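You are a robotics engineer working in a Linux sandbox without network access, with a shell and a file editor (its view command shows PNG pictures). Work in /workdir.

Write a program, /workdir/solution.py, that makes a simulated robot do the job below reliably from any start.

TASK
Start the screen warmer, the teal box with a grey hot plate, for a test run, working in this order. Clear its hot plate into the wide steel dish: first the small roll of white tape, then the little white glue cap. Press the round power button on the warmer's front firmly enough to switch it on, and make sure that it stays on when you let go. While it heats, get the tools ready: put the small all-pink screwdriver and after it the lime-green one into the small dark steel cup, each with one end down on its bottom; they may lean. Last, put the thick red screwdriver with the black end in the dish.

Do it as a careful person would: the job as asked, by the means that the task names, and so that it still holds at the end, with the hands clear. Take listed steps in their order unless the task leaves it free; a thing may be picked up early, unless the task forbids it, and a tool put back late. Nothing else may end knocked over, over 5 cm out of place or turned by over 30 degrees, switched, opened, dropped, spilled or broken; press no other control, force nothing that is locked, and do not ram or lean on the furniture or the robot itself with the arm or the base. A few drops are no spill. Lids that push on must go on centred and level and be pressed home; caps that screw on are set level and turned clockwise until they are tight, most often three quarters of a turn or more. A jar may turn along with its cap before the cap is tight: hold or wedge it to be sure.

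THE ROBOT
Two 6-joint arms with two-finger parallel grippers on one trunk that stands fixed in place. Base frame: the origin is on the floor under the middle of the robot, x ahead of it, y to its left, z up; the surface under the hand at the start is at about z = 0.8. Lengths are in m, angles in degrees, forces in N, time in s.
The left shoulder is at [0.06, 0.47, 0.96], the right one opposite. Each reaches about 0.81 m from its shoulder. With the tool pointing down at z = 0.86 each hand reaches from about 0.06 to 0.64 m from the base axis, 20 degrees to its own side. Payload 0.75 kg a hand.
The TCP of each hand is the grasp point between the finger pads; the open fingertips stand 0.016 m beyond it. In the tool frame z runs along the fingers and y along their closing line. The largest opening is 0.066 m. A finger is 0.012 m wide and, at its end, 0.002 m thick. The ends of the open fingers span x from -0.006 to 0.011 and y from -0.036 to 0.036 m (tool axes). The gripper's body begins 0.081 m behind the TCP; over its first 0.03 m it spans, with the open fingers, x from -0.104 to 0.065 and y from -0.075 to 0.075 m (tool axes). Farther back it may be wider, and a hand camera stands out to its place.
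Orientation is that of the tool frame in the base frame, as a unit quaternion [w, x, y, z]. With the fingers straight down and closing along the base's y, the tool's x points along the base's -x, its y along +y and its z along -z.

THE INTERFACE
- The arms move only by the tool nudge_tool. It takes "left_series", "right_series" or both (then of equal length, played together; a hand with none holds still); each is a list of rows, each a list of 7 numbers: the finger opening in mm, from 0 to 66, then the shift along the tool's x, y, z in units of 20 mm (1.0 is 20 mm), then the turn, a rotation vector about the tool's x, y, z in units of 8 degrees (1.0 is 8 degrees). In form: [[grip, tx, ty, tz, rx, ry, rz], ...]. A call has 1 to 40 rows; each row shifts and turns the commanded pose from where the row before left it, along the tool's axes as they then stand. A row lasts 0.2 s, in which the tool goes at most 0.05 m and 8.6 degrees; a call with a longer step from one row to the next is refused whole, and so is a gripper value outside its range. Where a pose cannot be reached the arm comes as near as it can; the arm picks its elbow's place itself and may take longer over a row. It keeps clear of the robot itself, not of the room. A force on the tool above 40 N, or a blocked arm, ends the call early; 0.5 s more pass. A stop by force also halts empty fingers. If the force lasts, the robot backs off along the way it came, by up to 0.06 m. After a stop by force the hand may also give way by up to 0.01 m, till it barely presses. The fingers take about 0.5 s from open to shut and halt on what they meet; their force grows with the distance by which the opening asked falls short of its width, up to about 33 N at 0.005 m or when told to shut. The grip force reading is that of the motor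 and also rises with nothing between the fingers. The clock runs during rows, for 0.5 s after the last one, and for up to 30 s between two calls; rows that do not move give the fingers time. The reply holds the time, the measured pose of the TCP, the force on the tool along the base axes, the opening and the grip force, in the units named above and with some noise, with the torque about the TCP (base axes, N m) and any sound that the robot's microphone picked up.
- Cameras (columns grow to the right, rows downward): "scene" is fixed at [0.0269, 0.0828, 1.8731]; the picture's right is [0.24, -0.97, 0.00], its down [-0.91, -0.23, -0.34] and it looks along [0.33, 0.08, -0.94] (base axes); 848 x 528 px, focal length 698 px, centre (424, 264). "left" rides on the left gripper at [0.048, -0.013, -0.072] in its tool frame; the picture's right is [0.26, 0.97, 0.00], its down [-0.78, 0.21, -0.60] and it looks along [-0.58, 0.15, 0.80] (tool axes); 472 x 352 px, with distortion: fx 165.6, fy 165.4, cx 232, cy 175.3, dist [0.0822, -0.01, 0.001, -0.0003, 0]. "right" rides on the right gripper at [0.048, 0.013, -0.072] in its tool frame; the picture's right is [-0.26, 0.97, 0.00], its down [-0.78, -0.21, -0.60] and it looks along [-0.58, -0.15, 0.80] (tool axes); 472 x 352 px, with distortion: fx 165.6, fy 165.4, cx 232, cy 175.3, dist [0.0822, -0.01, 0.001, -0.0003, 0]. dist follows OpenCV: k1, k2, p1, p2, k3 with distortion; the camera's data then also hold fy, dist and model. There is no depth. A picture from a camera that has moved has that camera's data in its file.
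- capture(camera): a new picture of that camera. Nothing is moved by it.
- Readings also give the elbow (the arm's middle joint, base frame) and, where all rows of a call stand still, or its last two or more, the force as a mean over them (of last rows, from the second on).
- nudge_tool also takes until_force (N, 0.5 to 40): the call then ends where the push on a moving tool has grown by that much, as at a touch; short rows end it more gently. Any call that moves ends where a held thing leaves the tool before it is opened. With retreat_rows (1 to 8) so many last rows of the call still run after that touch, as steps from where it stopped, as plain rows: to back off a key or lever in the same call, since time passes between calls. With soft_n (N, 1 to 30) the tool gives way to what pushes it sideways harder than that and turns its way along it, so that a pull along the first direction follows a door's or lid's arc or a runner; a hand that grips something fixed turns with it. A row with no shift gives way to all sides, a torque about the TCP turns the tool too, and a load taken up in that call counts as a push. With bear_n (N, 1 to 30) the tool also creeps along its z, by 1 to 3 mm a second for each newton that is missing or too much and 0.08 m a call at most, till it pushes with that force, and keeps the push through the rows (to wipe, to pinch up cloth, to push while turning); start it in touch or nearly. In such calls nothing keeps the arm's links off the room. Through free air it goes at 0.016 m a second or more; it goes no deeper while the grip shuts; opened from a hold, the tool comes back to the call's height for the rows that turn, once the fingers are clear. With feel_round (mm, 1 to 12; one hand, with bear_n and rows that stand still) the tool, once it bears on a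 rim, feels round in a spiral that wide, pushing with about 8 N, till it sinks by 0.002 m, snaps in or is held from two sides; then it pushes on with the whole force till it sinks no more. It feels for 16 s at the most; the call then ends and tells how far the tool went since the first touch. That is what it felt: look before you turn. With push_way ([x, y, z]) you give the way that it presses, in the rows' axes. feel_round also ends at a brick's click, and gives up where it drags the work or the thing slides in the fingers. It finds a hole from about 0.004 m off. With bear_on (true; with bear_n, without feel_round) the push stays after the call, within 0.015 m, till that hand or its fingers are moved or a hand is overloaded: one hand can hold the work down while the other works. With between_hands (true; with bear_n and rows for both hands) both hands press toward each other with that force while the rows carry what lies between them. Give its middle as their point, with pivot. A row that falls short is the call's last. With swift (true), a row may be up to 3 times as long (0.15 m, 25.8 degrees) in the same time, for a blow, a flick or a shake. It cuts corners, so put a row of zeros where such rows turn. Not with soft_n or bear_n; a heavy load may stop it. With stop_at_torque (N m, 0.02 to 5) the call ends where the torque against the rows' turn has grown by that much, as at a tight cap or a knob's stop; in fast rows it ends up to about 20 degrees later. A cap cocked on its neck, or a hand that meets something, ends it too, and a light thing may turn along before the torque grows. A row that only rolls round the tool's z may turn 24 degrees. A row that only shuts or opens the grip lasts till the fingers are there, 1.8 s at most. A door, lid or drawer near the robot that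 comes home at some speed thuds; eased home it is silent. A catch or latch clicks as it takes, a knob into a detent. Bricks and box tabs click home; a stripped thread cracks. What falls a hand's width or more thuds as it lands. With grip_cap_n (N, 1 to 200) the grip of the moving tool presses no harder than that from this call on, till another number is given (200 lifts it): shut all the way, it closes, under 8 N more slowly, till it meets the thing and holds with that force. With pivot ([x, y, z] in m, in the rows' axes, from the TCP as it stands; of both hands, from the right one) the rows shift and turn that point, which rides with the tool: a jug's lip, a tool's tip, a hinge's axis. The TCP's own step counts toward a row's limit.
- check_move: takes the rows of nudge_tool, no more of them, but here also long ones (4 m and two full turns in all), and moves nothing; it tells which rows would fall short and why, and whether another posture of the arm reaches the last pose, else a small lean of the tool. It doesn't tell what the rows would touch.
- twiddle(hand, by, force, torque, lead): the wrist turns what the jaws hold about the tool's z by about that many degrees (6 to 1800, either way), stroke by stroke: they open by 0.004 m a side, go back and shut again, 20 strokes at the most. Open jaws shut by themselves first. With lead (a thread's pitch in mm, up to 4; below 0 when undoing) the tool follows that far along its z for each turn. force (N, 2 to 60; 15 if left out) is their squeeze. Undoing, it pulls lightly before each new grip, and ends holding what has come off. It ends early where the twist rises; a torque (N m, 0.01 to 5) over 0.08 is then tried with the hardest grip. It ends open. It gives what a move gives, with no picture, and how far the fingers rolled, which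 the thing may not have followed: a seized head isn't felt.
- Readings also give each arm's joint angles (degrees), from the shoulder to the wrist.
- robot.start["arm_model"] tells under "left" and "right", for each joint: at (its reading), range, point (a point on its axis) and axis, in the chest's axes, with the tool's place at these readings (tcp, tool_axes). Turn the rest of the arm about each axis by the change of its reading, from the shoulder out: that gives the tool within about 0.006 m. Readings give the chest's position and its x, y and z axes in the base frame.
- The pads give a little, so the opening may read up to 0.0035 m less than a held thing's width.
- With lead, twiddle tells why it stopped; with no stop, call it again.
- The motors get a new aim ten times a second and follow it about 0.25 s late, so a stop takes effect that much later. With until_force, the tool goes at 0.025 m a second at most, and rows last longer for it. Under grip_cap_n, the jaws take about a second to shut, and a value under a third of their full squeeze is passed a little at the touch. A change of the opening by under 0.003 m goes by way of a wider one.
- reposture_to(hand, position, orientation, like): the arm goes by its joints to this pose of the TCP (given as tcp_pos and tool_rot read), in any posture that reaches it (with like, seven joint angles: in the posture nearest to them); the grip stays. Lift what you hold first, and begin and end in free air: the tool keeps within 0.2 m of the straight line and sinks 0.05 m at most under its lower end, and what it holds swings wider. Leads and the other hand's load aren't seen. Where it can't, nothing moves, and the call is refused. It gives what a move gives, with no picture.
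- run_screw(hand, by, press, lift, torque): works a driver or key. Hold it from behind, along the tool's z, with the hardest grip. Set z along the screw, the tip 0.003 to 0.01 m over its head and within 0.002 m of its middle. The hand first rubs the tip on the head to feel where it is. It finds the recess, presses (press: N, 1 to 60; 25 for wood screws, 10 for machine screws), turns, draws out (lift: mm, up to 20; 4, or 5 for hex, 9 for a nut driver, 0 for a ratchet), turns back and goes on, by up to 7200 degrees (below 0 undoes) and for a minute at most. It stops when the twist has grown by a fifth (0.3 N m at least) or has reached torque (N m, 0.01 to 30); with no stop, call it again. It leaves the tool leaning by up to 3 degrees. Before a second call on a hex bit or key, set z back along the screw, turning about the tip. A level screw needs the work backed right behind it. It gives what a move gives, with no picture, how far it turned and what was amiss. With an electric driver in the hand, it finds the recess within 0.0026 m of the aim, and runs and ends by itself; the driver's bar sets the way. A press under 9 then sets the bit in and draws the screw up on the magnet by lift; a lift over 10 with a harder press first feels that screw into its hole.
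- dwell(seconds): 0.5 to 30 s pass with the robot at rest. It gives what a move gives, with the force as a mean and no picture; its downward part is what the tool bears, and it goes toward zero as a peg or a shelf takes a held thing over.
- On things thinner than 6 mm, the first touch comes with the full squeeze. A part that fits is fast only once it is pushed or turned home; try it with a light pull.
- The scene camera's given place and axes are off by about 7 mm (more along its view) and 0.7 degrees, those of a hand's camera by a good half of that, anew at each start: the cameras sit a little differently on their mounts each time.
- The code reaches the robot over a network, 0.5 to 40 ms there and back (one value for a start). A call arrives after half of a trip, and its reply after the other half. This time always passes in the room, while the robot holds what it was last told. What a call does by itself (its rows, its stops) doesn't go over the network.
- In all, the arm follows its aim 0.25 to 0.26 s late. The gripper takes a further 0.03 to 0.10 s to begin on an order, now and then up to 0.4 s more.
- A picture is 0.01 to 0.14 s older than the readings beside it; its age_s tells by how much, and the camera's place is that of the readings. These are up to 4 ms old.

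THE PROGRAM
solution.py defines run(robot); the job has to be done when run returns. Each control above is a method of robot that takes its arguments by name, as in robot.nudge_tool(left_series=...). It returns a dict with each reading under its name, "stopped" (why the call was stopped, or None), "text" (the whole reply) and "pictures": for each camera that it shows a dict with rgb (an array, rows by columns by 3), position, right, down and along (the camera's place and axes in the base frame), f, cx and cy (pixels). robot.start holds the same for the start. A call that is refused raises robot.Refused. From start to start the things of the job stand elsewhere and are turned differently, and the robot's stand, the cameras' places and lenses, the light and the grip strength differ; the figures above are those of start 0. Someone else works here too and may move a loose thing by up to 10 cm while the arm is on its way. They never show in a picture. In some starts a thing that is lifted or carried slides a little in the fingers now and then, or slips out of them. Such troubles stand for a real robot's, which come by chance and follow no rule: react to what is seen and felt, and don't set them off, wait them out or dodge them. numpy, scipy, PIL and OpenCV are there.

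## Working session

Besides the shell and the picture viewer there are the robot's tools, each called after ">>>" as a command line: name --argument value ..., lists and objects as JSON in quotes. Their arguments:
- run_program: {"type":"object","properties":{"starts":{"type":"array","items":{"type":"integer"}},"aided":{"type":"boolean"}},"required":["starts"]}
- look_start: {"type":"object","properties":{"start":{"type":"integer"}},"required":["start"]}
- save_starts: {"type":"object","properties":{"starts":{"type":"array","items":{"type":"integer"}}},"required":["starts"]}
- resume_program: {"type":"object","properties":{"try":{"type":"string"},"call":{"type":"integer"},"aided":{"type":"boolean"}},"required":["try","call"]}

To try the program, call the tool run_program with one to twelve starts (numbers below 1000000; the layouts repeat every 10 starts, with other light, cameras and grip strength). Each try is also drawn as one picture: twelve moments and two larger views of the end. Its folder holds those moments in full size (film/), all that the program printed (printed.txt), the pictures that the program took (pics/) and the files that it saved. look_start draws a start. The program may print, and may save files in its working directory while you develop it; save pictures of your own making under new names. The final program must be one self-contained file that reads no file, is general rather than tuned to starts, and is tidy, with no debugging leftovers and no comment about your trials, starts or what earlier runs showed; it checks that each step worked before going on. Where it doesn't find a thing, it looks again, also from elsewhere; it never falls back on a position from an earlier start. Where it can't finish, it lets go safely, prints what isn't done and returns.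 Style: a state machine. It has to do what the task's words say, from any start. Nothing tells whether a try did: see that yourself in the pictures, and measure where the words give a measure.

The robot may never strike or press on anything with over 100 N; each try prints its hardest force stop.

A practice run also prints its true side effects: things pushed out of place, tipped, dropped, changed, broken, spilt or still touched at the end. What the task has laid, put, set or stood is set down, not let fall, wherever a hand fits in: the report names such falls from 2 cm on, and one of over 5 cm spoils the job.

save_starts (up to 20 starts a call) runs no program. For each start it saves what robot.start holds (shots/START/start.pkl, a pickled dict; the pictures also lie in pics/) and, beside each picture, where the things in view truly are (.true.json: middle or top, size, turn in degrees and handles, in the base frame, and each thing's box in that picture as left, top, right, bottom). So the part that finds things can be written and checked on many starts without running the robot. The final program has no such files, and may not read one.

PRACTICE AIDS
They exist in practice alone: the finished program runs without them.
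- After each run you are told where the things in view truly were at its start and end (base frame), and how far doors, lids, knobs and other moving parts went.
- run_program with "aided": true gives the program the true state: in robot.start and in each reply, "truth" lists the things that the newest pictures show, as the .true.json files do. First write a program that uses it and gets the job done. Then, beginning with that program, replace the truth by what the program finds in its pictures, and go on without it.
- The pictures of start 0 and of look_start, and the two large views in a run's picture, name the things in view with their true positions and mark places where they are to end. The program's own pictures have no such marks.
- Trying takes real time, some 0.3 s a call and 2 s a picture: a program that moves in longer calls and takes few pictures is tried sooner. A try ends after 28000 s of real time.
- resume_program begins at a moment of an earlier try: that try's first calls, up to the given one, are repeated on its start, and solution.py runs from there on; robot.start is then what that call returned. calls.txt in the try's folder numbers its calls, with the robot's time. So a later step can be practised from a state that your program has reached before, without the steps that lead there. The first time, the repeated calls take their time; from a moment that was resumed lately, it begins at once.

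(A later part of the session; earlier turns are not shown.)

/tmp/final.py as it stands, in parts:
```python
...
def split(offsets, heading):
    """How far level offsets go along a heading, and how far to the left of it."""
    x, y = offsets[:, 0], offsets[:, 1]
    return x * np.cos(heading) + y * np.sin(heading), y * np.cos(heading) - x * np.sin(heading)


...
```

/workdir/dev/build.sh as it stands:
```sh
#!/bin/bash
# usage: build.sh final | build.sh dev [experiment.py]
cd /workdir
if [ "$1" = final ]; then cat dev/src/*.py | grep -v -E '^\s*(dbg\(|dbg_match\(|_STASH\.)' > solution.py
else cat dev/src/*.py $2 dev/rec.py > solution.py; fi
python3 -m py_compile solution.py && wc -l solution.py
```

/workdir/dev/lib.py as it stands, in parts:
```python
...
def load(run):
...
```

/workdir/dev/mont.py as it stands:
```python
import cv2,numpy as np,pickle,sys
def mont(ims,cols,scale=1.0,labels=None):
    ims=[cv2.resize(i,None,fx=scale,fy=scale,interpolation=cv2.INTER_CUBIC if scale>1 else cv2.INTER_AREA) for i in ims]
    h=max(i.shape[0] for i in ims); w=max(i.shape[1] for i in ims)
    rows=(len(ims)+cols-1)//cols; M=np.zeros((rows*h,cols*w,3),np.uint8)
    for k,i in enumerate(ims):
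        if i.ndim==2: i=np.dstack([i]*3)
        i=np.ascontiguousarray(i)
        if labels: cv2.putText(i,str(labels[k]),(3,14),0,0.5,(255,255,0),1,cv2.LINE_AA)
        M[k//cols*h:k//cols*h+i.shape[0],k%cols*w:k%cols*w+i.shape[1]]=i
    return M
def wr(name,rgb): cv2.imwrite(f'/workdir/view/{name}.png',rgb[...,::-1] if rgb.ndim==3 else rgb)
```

View /workdir/view/a.png

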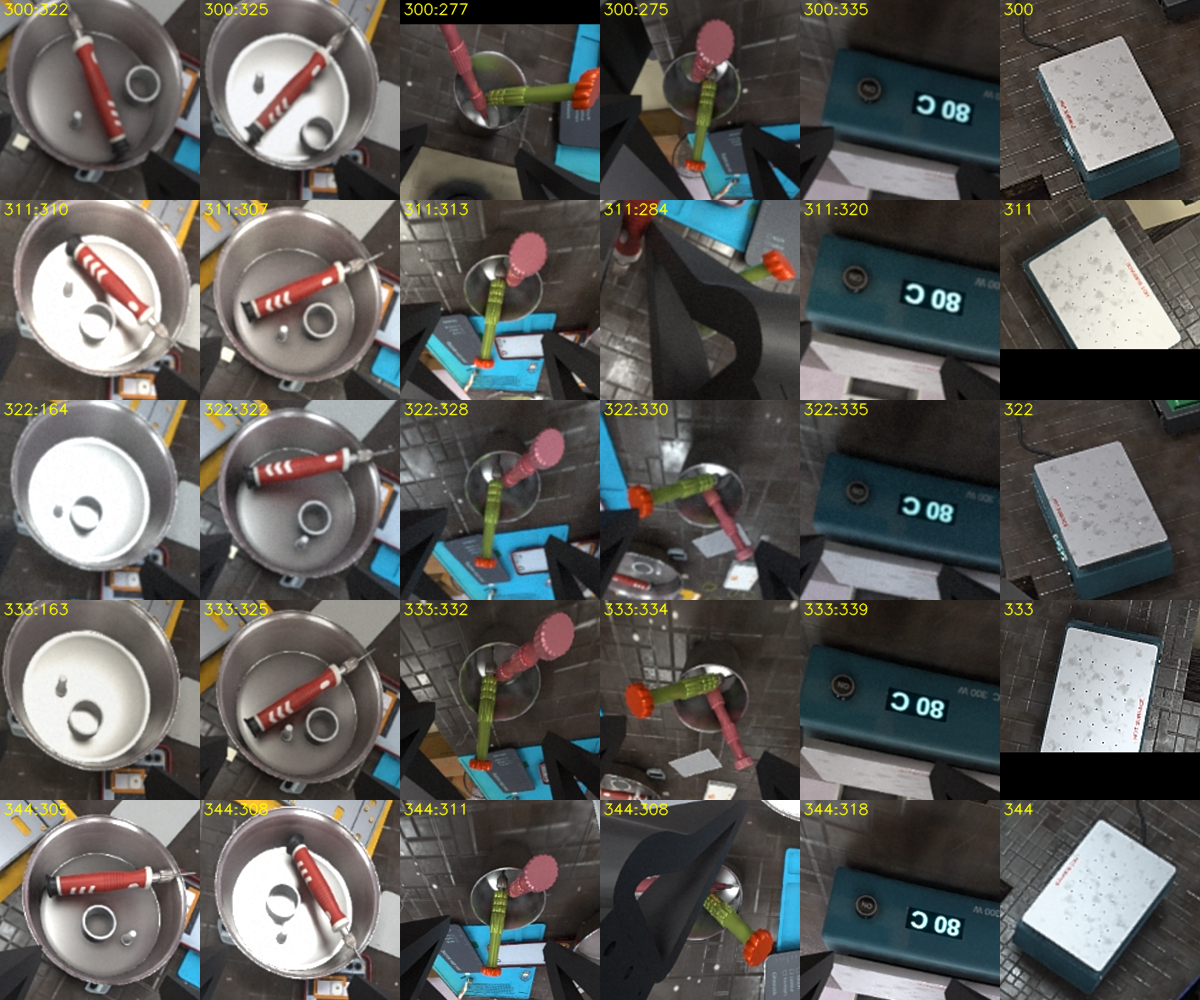

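>>> run_program --starts '[355,366,377,388,399]'

```text
start 355: the program ran to its end; ended at 682 s after 307 calls; force stops 0; side effects: none; picture: runs/027_start355/film.png
truly, at the start (base frame, m): tape roll middle [0.425, 0.58, 0.891], turned -90.0 degrees; steel parts dish middle [0.595, -0.019, 0.821], turned -90.0 degrees; glue cap middle [0.355, 0.58, 0.895], turned -90.0 degrees; screen warmer key middle [0.313, 0.57, 0.837], slid to -0.0 (shut 0.0, open 0.002); pink screwdriver middle [0.498, -0.232, 0.806], turned 83.0 degrees; steel rinse cup middle [0.336, 0.101, 0.826], turned -19.0 degrees; green screwdriver middle [0.383, 0.239, 0.807], turned -144.0 degrees; red screwdriver middle [0.499, 0.164, 0.808], turned -104.0 degrees; bottle cap middle [0.36, -0.494, 0.98], turned -152.0 degrees; alcohol bottle middle [0.36, -0.494, 0.893], turned -152.0 degrees; microfibre cloth middle [0.438, -0.424, 0.805], its own corners [[0.376, -0.418, 0.803], [0.391, -0.463, 0.804], [0.496, -0.44, 0.806], [0.473, -0.374, 0.803]], 44% lying open; black wrapper middle [0.437, -0.499, 0.8], its own corners [[0.399, -0.48, 0.8], [0.409, -0.534, 0.8], [0.476, -0.518, 0.8], [0.465, -0.465, 0.801]], 100% lying open; camera module middle [0.475, -0.449, 0.806], turned -115.0 degrees; broad tweezer leg middle [0.362, -0.365, 0.81], turned to -0.0 degrees (shut 0.0, open 4.0); old battery middle [0.49, -0.432, 0.802], turned -124.0 degrees; broad tweezers middle [0.36, -0.367, 0.806], turned -125.0 degrees
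truly, at the end (base frame, m): tape roll middle [0.589, 0.001, 0.821], turned 115.0 degrees; steel parts dish middle [0.594, -0.016, 0.821], turned -87.0 degrees; glue cap middle [0.558, -0.002, 0.825], turned -44.0 degrees; screen warmer key middle [0.314, 0.57, 0.837], slid to -0.0 (shut 0.0, open 0.002); pink screwdriver middle [0.342, 0.114, 0.842], turned 44.0 degrees; steel rinse cup middle [0.336, 0.101, 0.826], turned -19.0 degrees; green screwdriver middle [0.332, 0.087, 0.845], turned -109.0 degrees; red screwdriver middle [0.591, -0.048, 0.836], turned 124.0 degrees; bottle cap middle [0.36, -0.494, 0.98], turned -152.0 degrees; screen warmer middle [0.391, 0.65, 0.842], turned -90.0 degrees; alcohol bottle middle [0.36, -0.494, 0.893], turned -152.0 degrees; main board middle [0.35, -0.83, 0.801], turned -78.0 degrees; screen warmer cord middle [0.366, 0.913, 0.81]; red lead middle [0.476, -0.598, 0.805]; pliers middle [0.35, -0.958, 0.808], turned -10.0 degrees; black wrapper middle [0.437, -0.499, 0.8], its own corners [[0.399, -0.48, 0.8], [0.409, -0.534, 0.8], [0.476, -0.518, 0.8], [0.465, -0.465, 0.801]], 100% lying open
truly, parts that move: screen warmer key slides from 0 (shut) to 2 (open) mm: -0 at the start, -0 to 1.5 on the way, -0 at the end; broad tweezer leg turns from 0 (shut) to 4 (open) degrees: -0 at the start, -0 to -0 on the way, -0 at the end; gold swivel cap turns from 0 (shut) to 360 (open) degrees: 0.1 at the start, 0.1 to 0.1 on the way, 0.1 at the end; green swivel cap turns from 0 (shut) to 360 (open) degrees: 0 at the start, 0 to 2.5 on the way, 2.3 at the end; fine tweezer leg turns from 0 (shut) to 6 (open) degrees: -0 at the start, -0 to -0 on the way, -0 at the end; pink swivel cap turns from 0 (shut) to 360 (open) degrees: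 -0 at the start, -3.7 to -0 on the way, -3.7 at the end; battery starter key slides from 0 (shut) to 2 (open) mm: -0 at the start, -0 to -0 on the way, -0 at the end; red swivel cap turns from 0 (shut) to 360 (open) degrees: -0 at the start, -0 to 8.7 on the way, 8.7 at the end
The job is done.

start 366: the program ran to its end; ended at 662 s after 296 calls; force stops 0; side effects: none; picture: runs/027_start366/film.png
truly, at the start (base frame, m): tape roll middle [0.425, 0.58, 0.891], turned -90.0 degrees; steel parts dish middle [0.595, -0.019, 0.821], turned -90.0 degrees; glue cap middle [0.355, 0.58, 0.895], turned -90.0 degrees; screen warmer key middle [0.313, 0.57, 0.837], slid to -0.0 (shut 0.0, open 0.002); pink screwdriver middle [0.498, -0.232, 0.806], turned 83.0 degrees; steel rinse cup middle [0.336, 0.089, 0.826], turned -140.0 degrees; green screwdriver middle [0.383, 0.239, 0.807], turned -144.0 degrees; red screwdriver middle [0.499, 0.163, 0.808], turned -104.0 degrees; screen film middle [0.344, -0.078, 0.811], turned -172.0 degrees; opened phone middle [0.344, -0.075, 0.807], turned 8.0 degrees; green swivel cap middle [0.336, 0.204, 0.81], turned to 0.0 degrees (shut 0.0, open 360.0); speaker mesh middle [0.323, -0.188, 0.803], turned -142.0 degrees; silicone repair mat middle [0.378, -0.163, 0.802], turned -90.0 degrees; phone back cover middle [0.48, -0.077, 0.808], turned 94.0 degrees; red swivel cap middle [0.43, 0.18, 0.809], turned to -0.0 degrees (shut 0.0, open 360.0); gold screwdriver middle [0.431, 0.33, 0.806], turned 11.0 degrees
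truly, at the end (base frame, m): tape roll middle [0.587, 0.004, 0.821], turned -64.0 degrees; steel parts dish middle [0.594, -0.017, 0.821], turned -88.0 degrees; glue cap middle [0.557, -0.019, 0.825], turned -13.0 degrees; screen warmer key middle [0.313, 0.57, 0.837], slid to -0.0 (shut 0.0, open 0.002); pink screwdriver middle [0.336, 0.1, 0.842], turned 41.0 degrees; steel rinse cup middle [0.336, 0.089, 0.826], turned -140.0 degrees; green screwdriver middle [0.34, 0.073, 0.846], turned -84.0 degrees; red screwdriver middle [0.591, -0.048, 0.836], turned 120.0 degrees; bottle cap middle [0.36, -0.494, 0.98], turned -152.0 degrees; screen warmer middle [0.39, 0.65, 0.842], turned -90.0 degrees; alcohol bottle middle [0.36, -0.494, 0.893], turned -152.0 degrees; main board middle [0.35, -0.83, 0.801], turned -78.0 degrees; screen warmer cord middle [0.366, 0.912, 0.81]; red lead middle [0.476, -0.598, 0.805]; pliers middle [0.349, -0.958, 0.808], turned -10.0 degrees; black wrapper middle [0.437, -0.499, 0.8], its own corners [[0.398, -0.48, 0.8], [0.409, -0.534, 0.8], [0.476, -0.518, 0.8], [0.465, -0.465, 0.801]], 100% lying open
truly, parts that move: screen warmer key slides from 0 (shut) to 2 (open) mm: -0 at the start, -0 to 1.5 on the way, -0 at the end; green swivel cap turns from 0 (shut) to 360 (open) degrees: 0 at the start, -2.1 to 0 on the way, -2.1 at the end; red swivel cap turns from 0 (shut) to 360 (open) degrees: -0 at the start, -8.1 to -0 on the way, -2.2 at the end; gold swivel cap turns from 0 (shut) to 360 (open) degrees: 0.1 at the start, 0.1 to 0.1 on the way, 0.1 at the end; broad tweezer leg turns from 0 (shut) to 4 (open) degrees: -0 at the start, -0 to -0 on the way, -0 at the end; fine tweezer leg turns from 0 (shut) to 6 (open) degrees: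 -0 at the start, -0 to -0 on the way, -0 at the end; pink swivel cap turns from 0 (shut) to 360 (open) degrees: -0 at the start, -0.1 to 0.1 on the way, -0.1 at the end; battery starter key slides from 0 (shut) to 2 (open) mm: -0 at the start, -0 to -0 on the way, -0 at the end
The job is done.

start 377: the program ran to its end; ended at 658 s after 283 calls; force stops 0; side effects: none; picture: runs/027_start377/film.png
truly, at the start (base frame, m): tape roll middle [0.425, 0.58, 0.891], turned -90.0 degrees; steel parts dish middle [0.595, -0.019, 0.821], turned -90.0 degrees; glue cap middle [0.355, 0.58, 0.895], turned -90.0 degrees; screen warmer key middle [0.313, 0.57, 0.837], slid to -0.0 (shut 0.0, open 0.002); pink screwdriver middle [0.498, -0.232, 0.806], turned 83.0 degrees; steel rinse cup middle [0.439, 0.065, 0.826], turned -120.0 degrees; green screwdriver middle [0.383, 0.239, 0.807], turned -144.0 degrees; red screwdriver middle [0.499, 0.164, 0.808], turned -104.0 degrees; bottle cap middle [0.36, -0.494, 0.98], turned -152.0 degrees; alcohol bottle middle [0.36, -0.494, 0.893], turned -152.0 degrees; microfibre cloth middle [0.438, -0.424, 0.805], its own corners [[0.376, -0.418, 0.803], [0.391, -0.463, 0.804], [0.496, -0.44, 0.806], [0.473, -0.374, 0.803]], 44% lying open; black wrapper middle [0.437, -0.499, 0.8], its own corners [[0.399, -0.48, 0.8], [0.409, -0.534, 0.8], [0.476, -0.518, 0.8], [0.465, -0.465, 0.801]], 100% lying open; camera module middle [0.475, -0.449, 0.806], turned -115.0 degrees; broad tweezer leg middle [0.362, -0.365, 0.81], turned to -0.0 degrees (shut 0.0, open 4.0); old battery middle [0.49, -0.432, 0.802], turned -124.0 degrees; broad tweezers middle [0.36, -0.367, 0.806], turned -125.0 degrees
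truly, at the end (base frame, m): tape roll middle [0.587, 0.004, 0.821], turned 47.0 degrees; steel parts dish middle [0.594, -0.017, 0.821], turned -90.0 degrees; glue cap middle [0.561, -0.021, 0.825], turned 66.0 degrees; screen warmer key middle [0.313, 0.57, 0.837], slid to -0.0 (shut 0.0, open 0.002); pink screwdriver middle [0.449, 0.076, 0.843], turned 78.0 degrees; steel rinse cup middle [0.439, 0.065, 0.826], turned -119.0 degrees; green screwdriver middle [0.432, 0.053, 0.845], turned -107.0 degrees; red screwdriver middle [0.588, -0.045, 0.836], turned 142.0 degrees; bottle cap middle [0.36, -0.494, 0.98], turned -152.0 degrees; screen warmer middle [0.39, 0.65, 0.842], turned -90.0 degrees; alcohol bottle middle [0.36, -0.494, 0.893], turned -152.0 degrees; main board middle [0.35, -0.83, 0.801], turned -78.0 degrees; screen warmer cord middle [0.366, 0.913, 0.81]; red lead middle [0.476, -0.598, 0.805]; pliers middle [0.35, -0.958, 0.808], turned -10.0 degrees; black wrapper middle [0.437, -0.499, 0.8], its own corners [[0.399, -0.48, 0.8], [0.409, -0.534, 0.8], [0.476, -0.518, 0.8], [0.465, -0.465, 0.801]], 100% lying open
truly, parts that move: screen warmer key slides from 0 (shut) to 2 (open) mm: -0 at the start, -0 to 1.5 on the way, -0 at the end; broad tweezer leg turns from 0 (shut) to 4 (open) degrees: -0 at the start, -0 to -0 on the way, -0 at the end; gold swivel cap turns from 0 (shut) to 360 (open) degrees: 0.1 at the start, 0.1 to 0.1 on the way, 0.1 at the end; green swivel cap turns from 0 (shut) to 360 (open) degrees: 0 at the start, 0 to 0.5 on the way, 0.5 at the end; red swivel cap turns from 0 (shut) to 360 (open) degrees: -0 at the start, -1.3 to 2.9 on the way, -0.8 at the end; fine tweezer leg turns from 0 (shut) to 6 (open) degrees: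 -0 at the start, -0 to -0 on the way, -0 at the end; pink swivel cap turns from 0 (shut) to 360 (open) degrees: -0 at the start, -2 to -0 on the way, -0.4 at the end; battery starter key slides from 0 (shut) to 2 (open) mm: -0 at the start, -0 to -0 on the way, -0 at the end
The job is done.

start 388: the program ran to its end; ended at 851 s after 386 calls; force stops 0; side effects: none; picture: runs/027_start388/film.png
truly, at the start (base frame, m): tape roll middle [0.425, 0.58, 0.891], turned -90.0 degrees; steel parts dish middle [0.595, -0.019, 0.821], turned -90.0 degrees; glue cap middle [0.355, 0.58, 0.895], turned -90.0 degrees; screen warmer key middle [0.313, 0.57, 0.837], slid to -0.0 (shut 0.0, open 0.002); pink screwdriver middle [0.498, -0.232, 0.806], turned 83.0 degrees; steel rinse cup middle [0.383, 0.126, 0.826], turned -5.0 degrees; green screwdriver middle [0.383, 0.239, 0.807], turned -144.0 degrees; red screwdriver middle [0.499, 0.164, 0.808], turned -104.0 degrees; bottle cap middle [0.36, -0.494, 0.98], turned -152.0 degrees; alcohol bottle middle [0.36, -0.494, 0.893], turned -152.0 degrees; microfibre cloth middle [0.438, -0.424, 0.805], its own corners [[0.376, -0.418, 0.803], [0.391, -0.463, 0.804], [0.496, -0.44, 0.806], [0.473, -0.374, 0.803]], 44% lying open; black wrapper middle [0.437, -0.499, 0.8], its own corners [[0.399, -0.48, 0.8], [0.409, -0.534, 0.8], [0.476, -0.518, 0.8], [0.465, -0.465, 0.801]], 100% lying open; camera module middle [0.475, -0.449, 0.806], turned -115.0 degrees; broad tweezer leg middle [0.362, -0.365, 0.81], turned to -0.0 degrees (shut 0.0, open 4.0); old battery middle [0.49, -0.432, 0.802], turned -124.0 degrees; broad tweezers middle [0.36, -0.367, 0.806], turned -125.0 degrees
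truly, at the end (base frame, m): tape roll middle [0.614, 0.024, 0.821], turned 132.0 degrees; steel parts dish middle [0.594, -0.018, 0.821], turned -90.0 degrees; screen warmer key middle [0.317, 0.569, 0.837], slid to -0.0 (shut 0.0, open 0.002); pink screwdriver middle [0.394, 0.135, 0.843], turned 23.0 degrees; steel rinse cup middle [0.383, 0.126, 0.826], turned -5.0 degrees; green screwdriver middle [0.371, 0.116, 0.846], turned -134.0 degrees; red screwdriver middle [0.622, -0.024, 0.836], turned 109.0 degrees; screen warmer middle [0.392, 0.65, 0.842], turned -89.0 degrees; alcohol bottle middle [0.36, -0.494, 0.893], turned -152.0 degrees; main board middle [0.35, -0.83, 0.801], turned -78.0 degrees; screen warmer cord middle [0.365, 0.913, 0.81]; red lead middle [0.476, -0.598, 0.805]; black wrapper middle [0.437, -0.499, 0.8], its own corners [[0.399, -0.48, 0.8], [0.409, -0.534, 0.8], [0.476, -0.518, 0.8], [0.465, -0.465, 0.801]], 100% lying open; pliers middle [0.35, -0.958, 0.808], turned -10.0 degrees
truly, parts that move: screen warmer key slides from 0 (shut) to 2 (open) mm: -0 at the start, -0 to 1.5 on the way, -0 at the end; broad tweezer leg turns from 0 (shut) to 4 (open) degrees: -0 at the start, -0 to -0 on the way, -0 at the end; green swivel cap turns from 0 (shut) to 360 (open) degrees: 0 at the start, 0 to 1.3 on the way, 1.1 at the end; gold swivel cap turns from 0 (shut) to 360 (open) degrees: 0.1 at the start, 0.1 to 0.1 on the way, 0.1 at the end; red swivel cap turns from 0 (shut) to 360 (open) degrees: -0 at the start, -7.7 to -0 on the way, -7.7 at the end; fine tweezer leg turns from 0 (shut) to 6 (open) degrees: -0 at the start, -0 to -0 on the way, -0 at the end; pink swivel cap turns from 0 (shut) to 360 (open) degrees: -0 at the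 start, -3.1 to -0 on the way, -3.1 at the end; battery starter key slides from 0 (shut) to 2 (open) mm: -0 at the start, -0 to -0 on the way, -0 at the end
Setback while trying to put the glue cap in the dish: the glue cap is no longer where it was
Setback while trying to put the glue cap in the dish: the glue cap is no longer where it was
Setback while trying to put the glue cap in the dish: the glue cap is no longer where it was
Setback while trying to switch the warmer on: the warmer did not stay on
The job is done.

start 399: the program ran to its end; ended at 673 s after 299 calls; force stops 0; side effects: none; picture: runs/027_start399/film.png
truly, at the start (base frame, m): tape roll middle [0.425, 0.58, 0.891], turned -90.0 degrees; steel parts dish middle [0.595, -0.019, 0.821], turned -90.0 degrees; glue cap middle [0.355, 0.58, 0.895], turned -90.0 degrees; screen warmer key middle [0.313, 0.57, 0.837], slid to -0.0 (shut 0.0, open 0.002); pink screwdriver middle [0.498, -0.232, 0.806], turned 83.0 degrees; steel rinse cup middle [0.354, 0.124, 0.826], turned -140.0 degrees; green screwdriver middle [0.383, 0.239, 0.807], turned -144.0 degrees; red screwdriver middle [0.499, 0.164, 0.808], turned -104.0 degrees; screen film middle [0.344, -0.078, 0.811], turned -172.0 degrees; opened phone middle [0.344, -0.075, 0.807], turned 8.0 degrees; green swivel cap middle [0.335, 0.204, 0.81], turned to 0.0 degrees (shut 0.0, open 360.0); red swivel cap middle [0.43, 0.18, 0.809], turned to -0.0 degrees (shut 0.0, open 360.0); speaker mesh middle [0.323, -0.188, 0.803], turned -142.0 degrees; silicone repair mat middle [0.378, -0.163, 0.802], turned -90.0 degrees; phone back cover middle [0.48, -0.077, 0.808], turned 94.0 degrees; gold screwdriver middle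 [0.431, 0.33, 0.806], turned 11.0 degrees
truly, at the end (base frame, m): tape roll middle [0.588, 0.003, 0.821], turned 91.0 degrees; steel parts dish middle [0.594, -0.017, 0.821], turned -87.0 degrees; glue cap middle [0.56, -0.024, 0.825], turned 81.0 degrees; screen warmer key middle [0.313, 0.57, 0.837], slid to -0.0 (shut 0.0, open 0.002); pink screwdriver middle [0.359, 0.137, 0.843], turned 53.0 degrees; steel rinse cup middle [0.354, 0.124, 0.826], turned -140.0 degrees; green screwdriver middle [0.351, 0.11, 0.845], turned -101.0 degrees; red screwdriver middle [0.588, -0.042, 0.835], turned 147.0 degrees; bottle cap middle [0.36, -0.494, 0.98], turned -152.0 degrees; screen warmer middle [0.39, 0.65, 0.842], turned -90.0 degrees; alcohol bottle middle [0.36, -0.494, 0.893], turned -152.0 degrees; main board middle [0.35, -0.83, 0.801], turned -78.0 degrees; screen warmer cord middle [0.366, 0.913, 0.81]; red lead middle [0.476, -0.598, 0.805]; pliers middle [0.35, -0.958, 0.808], turned -10.0 degrees; black wrapper middle [0.437, -0.499, 0.8], its own corners [[0.399, -0.48, 0.8], [0.409, -0.534, 0.8], [0.476, -0.518, 0.8], [0.465, -0.465, 0.801]], 100% lying open
truly, parts that move: screen warmer key slides from 0 (shut) to 2 (open) mm: -0 at the start, -0 to 1.5 on the way, -0 at the end; green swivel cap turns from 0 (shut) to 360 (open) degrees: 0 at the start, 0 to 1.6 on the way, 1.6 at the end; red swivel cap turns from 0 (shut) to 360 (open) degrees: -0 at the start, -0.3 to 7.2 on the way, 7.2 at the end; gold swivel cap turns from 0 (shut) to 360 (open) degrees: 0.1 at the start, 0.1 to 0.1 on the way, 0.1 at the end; broad tweezer leg turns from 0 (shut) to 4 (open) degrees: -0 at the start, -0 to -0 on the way, -0 at the end; fine tweezer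 leg turns from 0 (shut) to 6 (open) degrees: -0 at the start, -0 to -0 on the way, -0 at the end; pink swivel cap turns from 0 (shut) to 360 (open) degrees: -0 at the start, -0 to 1.9 on the way, 1.9 at the end; battery starter key slides from 0 (shut) to 2 (open) mm: -0 at the start, -0 to -0 on the way, -0 at the end
The job is done.
```

```bash
cd /workdir; python3 dev/endpics.py 027
```

```text
(no output)
```

View /workdir/view/a.png

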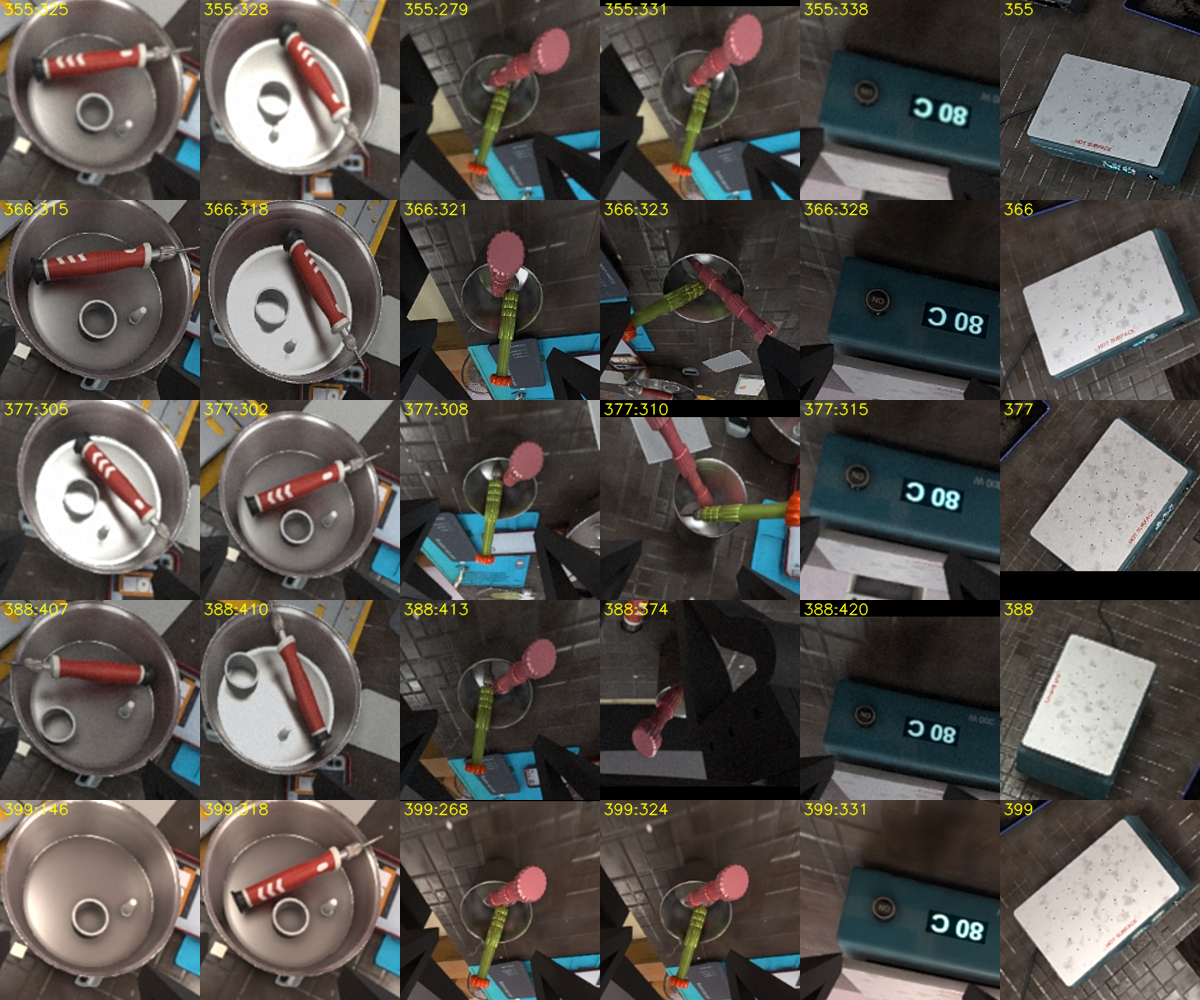

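```bash
cd /workdir && cat > dev/t25.py <<'E'
import glob,json,sys,cv2,numpy as np
sys.path.insert(0,'/workdir/dev')
from mont import mont,wr
run='/workdir/runs/027_start388'
fs=sorted(glob.glob(run+'/pics/*left.json'),key=lambda f:int(f.split('/')[-1].split('_')[0]))
ims=[];lab=[]
for f in fs:
    j=json.load(open(f)); n=int(f.split('/')[-1].split('_')[0])
    if 100<n<200 and j['position'][1]>0.4:
        ims.append(cv2.imread(f[:-4]+'png')[...,::-1]); lab.append(n)
print(lab); wr('a',mont(ims[:16],4,0.66,lab))
E
python3 dev/t25.py
```

```text
[109, 112, 115, 118, 124, 126, 136, 138, 144, 146, 156, 158, 163, 166, 176, 178, 184, 187]
```

View /workdir/view/a.png

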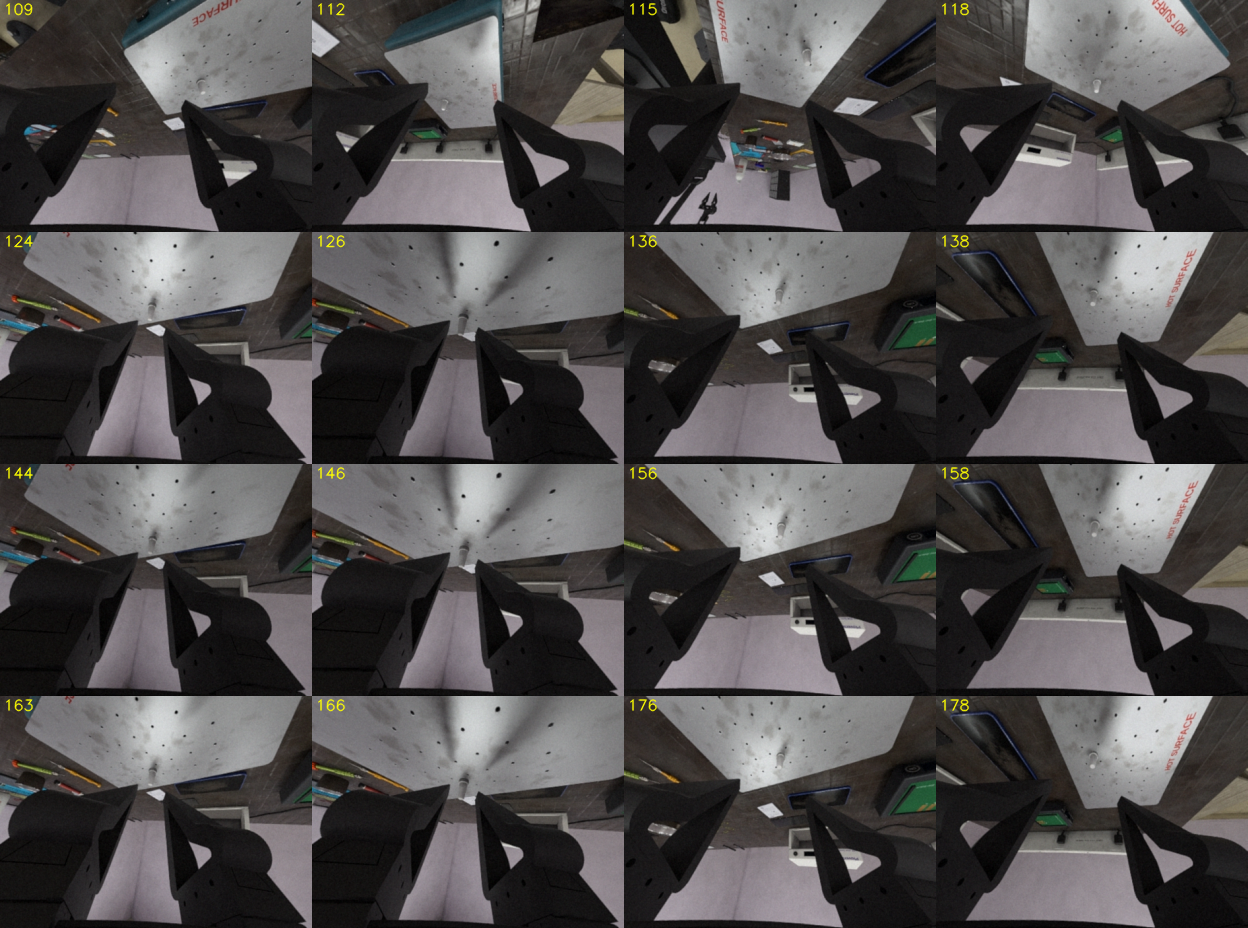

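```bash
cd /workdir; bash dev/build.sh dev
```

```text
2465 solution.py
```

>>> run_program --starts '[388]' --aided true

```text
start 388: the program ran to its end; ended at 725 s after 323 calls; force stops 0; side effects: none; picture: runs/028_start388/film.png
truly, at the start (base frame, m): tape roll middle [0.425, 0.58, 0.891], turned -90.0 degrees; steel parts dish middle [0.595, -0.019, 0.821], turned -90.0 degrees; glue cap middle [0.355, 0.58, 0.895], turned -90.0 degrees; screen warmer key middle [0.313, 0.57, 0.837], slid to -0.0 (shut 0.0, open 0.002); pink screwdriver middle [0.498, -0.232, 0.806], turned 83.0 degrees; steel rinse cup middle [0.383, 0.126, 0.826], turned -5.0 degrees; green screwdriver middle [0.383, 0.239, 0.807], turned -144.0 degrees; red screwdriver middle [0.499, 0.164, 0.808], turned -104.0 degrees; bottle cap middle [0.36, -0.494, 0.98], turned -152.0 degrees; alcohol bottle middle [0.36, -0.494, 0.893], turned -152.0 degrees; microfibre cloth middle [0.438, -0.424, 0.805], its own corners [[0.376, -0.418, 0.803], [0.391, -0.463, 0.804], [0.496, -0.44, 0.806], [0.473, -0.374, 0.803]], 44% lying open; black wrapper middle [0.437, -0.499, 0.8], its own corners [[0.399, -0.48, 0.8], [0.409, -0.534, 0.8], [0.476, -0.518, 0.8], [0.465, -0.465, 0.801]], 100% lying open; camera module middle [0.475, -0.449, 0.806], turned -115.0 degrees; broad tweezer leg middle [0.362, -0.365, 0.81], turned to -0.0 degrees (shut 0.0, open 4.0); old battery middle [0.49, -0.432, 0.802], turned -124.0 degrees; broad tweezers middle [0.36, -0.367, 0.806], turned -125.0 degrees
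truly, at the end (base frame, m): tape roll middle [0.574, -0.014, 0.821], turned 112.0 degrees; steel parts dish middle [0.596, -0.018, 0.821], turned -90.0 degrees; screen warmer key middle [0.314, 0.57, 0.837], slid to -0.0 (shut 0.0, open 0.002); pink screwdriver middle [0.394, 0.135, 0.843], turned 32.0 degrees; steel rinse cup middle [0.383, 0.126, 0.826], turned -5.0 degrees; green screwdriver middle [0.371, 0.117, 0.846], turned -145.0 degrees; red screwdriver middle [0.598, -0.044, 0.836], turned 163.0 degrees; screen warmer middle [0.39, 0.65, 0.842], turned -90.0 degrees; alcohol bottle middle [0.36, -0.494, 0.893], turned -152.0 degrees; main board middle [0.35, -0.83, 0.801], turned -78.0 degrees; screen warmer cord middle [0.366, 0.913, 0.81]; red lead middle [0.476, -0.598, 0.805]; pliers middle [0.35, -0.958, 0.808], turned -10.0 degrees; black wrapper middle [0.437, -0.499, 0.8], its own corners [[0.399, -0.48, 0.8], [0.409, -0.534, 0.8], [0.476, -0.518, 0.8], [0.465, -0.465, 0.801]], 100% lying open
truly, parts that move: screen warmer key slides from 0 (shut) to 2 (open) mm: -0 at the start, -0 to 1.5 on the way, -0 at the end; broad tweezer leg turns from 0 (shut) to 4 (open) degrees: -0 at the start, -0 to -0 on the way, -0 at the end; green swivel cap turns from 0 (shut) to 360 (open) degrees: 0 at the start, -4.1 to 0 on the way, -4.1 at the end; gold swivel cap turns from 0 (shut) to 360 (open) degrees: 0.1 at the start, 0.1 to 0.1 on the way, 0.1 at the end; red swivel cap turns from 0 (shut) to 360 (open) degrees: -0 at the start, -0.1 to 8.3 on the way, 8.3 at the end; fine tweezer leg turns from 0 (shut) to 6 (open) degrees: -0 at the start, -0 to -0 on the way, -0 at the end; pink swivel cap turns from 0 (shut) to 360 (open) degrees: -0 at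 the start, -0.2 to -0 on the way, -0.2 at the end; battery starter key slides from 0 (shut) to 2 (open) mm: -0 at the start, -0 to -0 on the way, -0 at the end
Setback while trying to switch the warmer on: the warmer did not stay on
The job is done.
```

```bash
cd /workdir; grep -n -E "glue cap" runs/028_start388/dbg.txt | cut -c1-170 | head -30; python3 dev/troubles.py 028 | grep -o -E "[0-9]+:[a-z]+ (moved|lost)( \[[^]]*\])?"; diff <(cut -d' ' -f1-4 runs/027_start388/calls.txt | head -120) <(cut -d' ' -f1-4 runs/028_start388/calls.txt | head -120) | head -10
```

```text
75:[44 122s] match glue cap on screen warmer 0.4 (array([0.3605, 0.5806, 0.8924]), array([0., 0., 1.])) [17, 18, 19, 20]
143:[90 216s] ===== FIND glue cap
150:[95 230s] match glue cap on screen warmer 0.4 (array([0.3596, 0.5806, 0.8936]), array([0., 0., 1.])) [36, 37, 38]
151:[95 230s] in place glue cap 0.4 [-0.8211  0.0573  1.2289]
152:[95 230s] ===== PICK glue cap
157:[99 250s] follow glue cap 0.58 [ 1.0277 -0.5198  0.1986] 39
159:[101 252s] follow glue cap 0.63 [-0.3101  0.193  -0.1605] 40
164:[106 261s] ===== CARRY glue cap
169:[109 269s] ===== PUT glue cap
183:[125 297s] ===== CHECK glue cap
194:[133 316s] match glue cap on steel dish 0.42 (array([0.5955, 0.0118, 0.8261]), array([0., 0., 1.])) [44, 45]
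198:[133 316s] ===== NEXT glue cap
434:[313 695s] match glue cap on steel dish 0.42 (array([0.5952, 0.0119, 0.8266]), array([0., 0., 1.])) [94, 95]
435:[313 695s] in place glue cap 0.42 [-0.3106  0.0729  0.5359]
15c15
< 15 35.0 s capture
---
> 15 35.1 s capture
17c17
< 17 38.4 s capture
---
> 17 38.5 s capture
22c22
< 22 51.5 s capture
```

```bash
cd /workdir && bash dev/build.sh final && cmp solution.py dev/final_026.py.txt && echo same && wc solution.py dev/src/*
```

```text
2392 solution.py
same
  2392  13321 110658 solution.py
    58    286   1867 dev/src/01_head.py
   192    926   7822 dev/src/02_geom.py
   113    532   4607 dev/src/03_view.py
   197   1180  10361 dev/src/04_calib.py
   228   1101  10304 dev/src/05_arm.py
   277   1812  13039 dev/src/06_shapes.py
   453   2790  22288 dev/src/07_see.py
   407   2561  20648 dev/src/08_plan.py
   224   1166  10393 dev/src/09_scout.py
   274   1188  11693 dev/src/10_job.py
  4815  26863 223680 total
```

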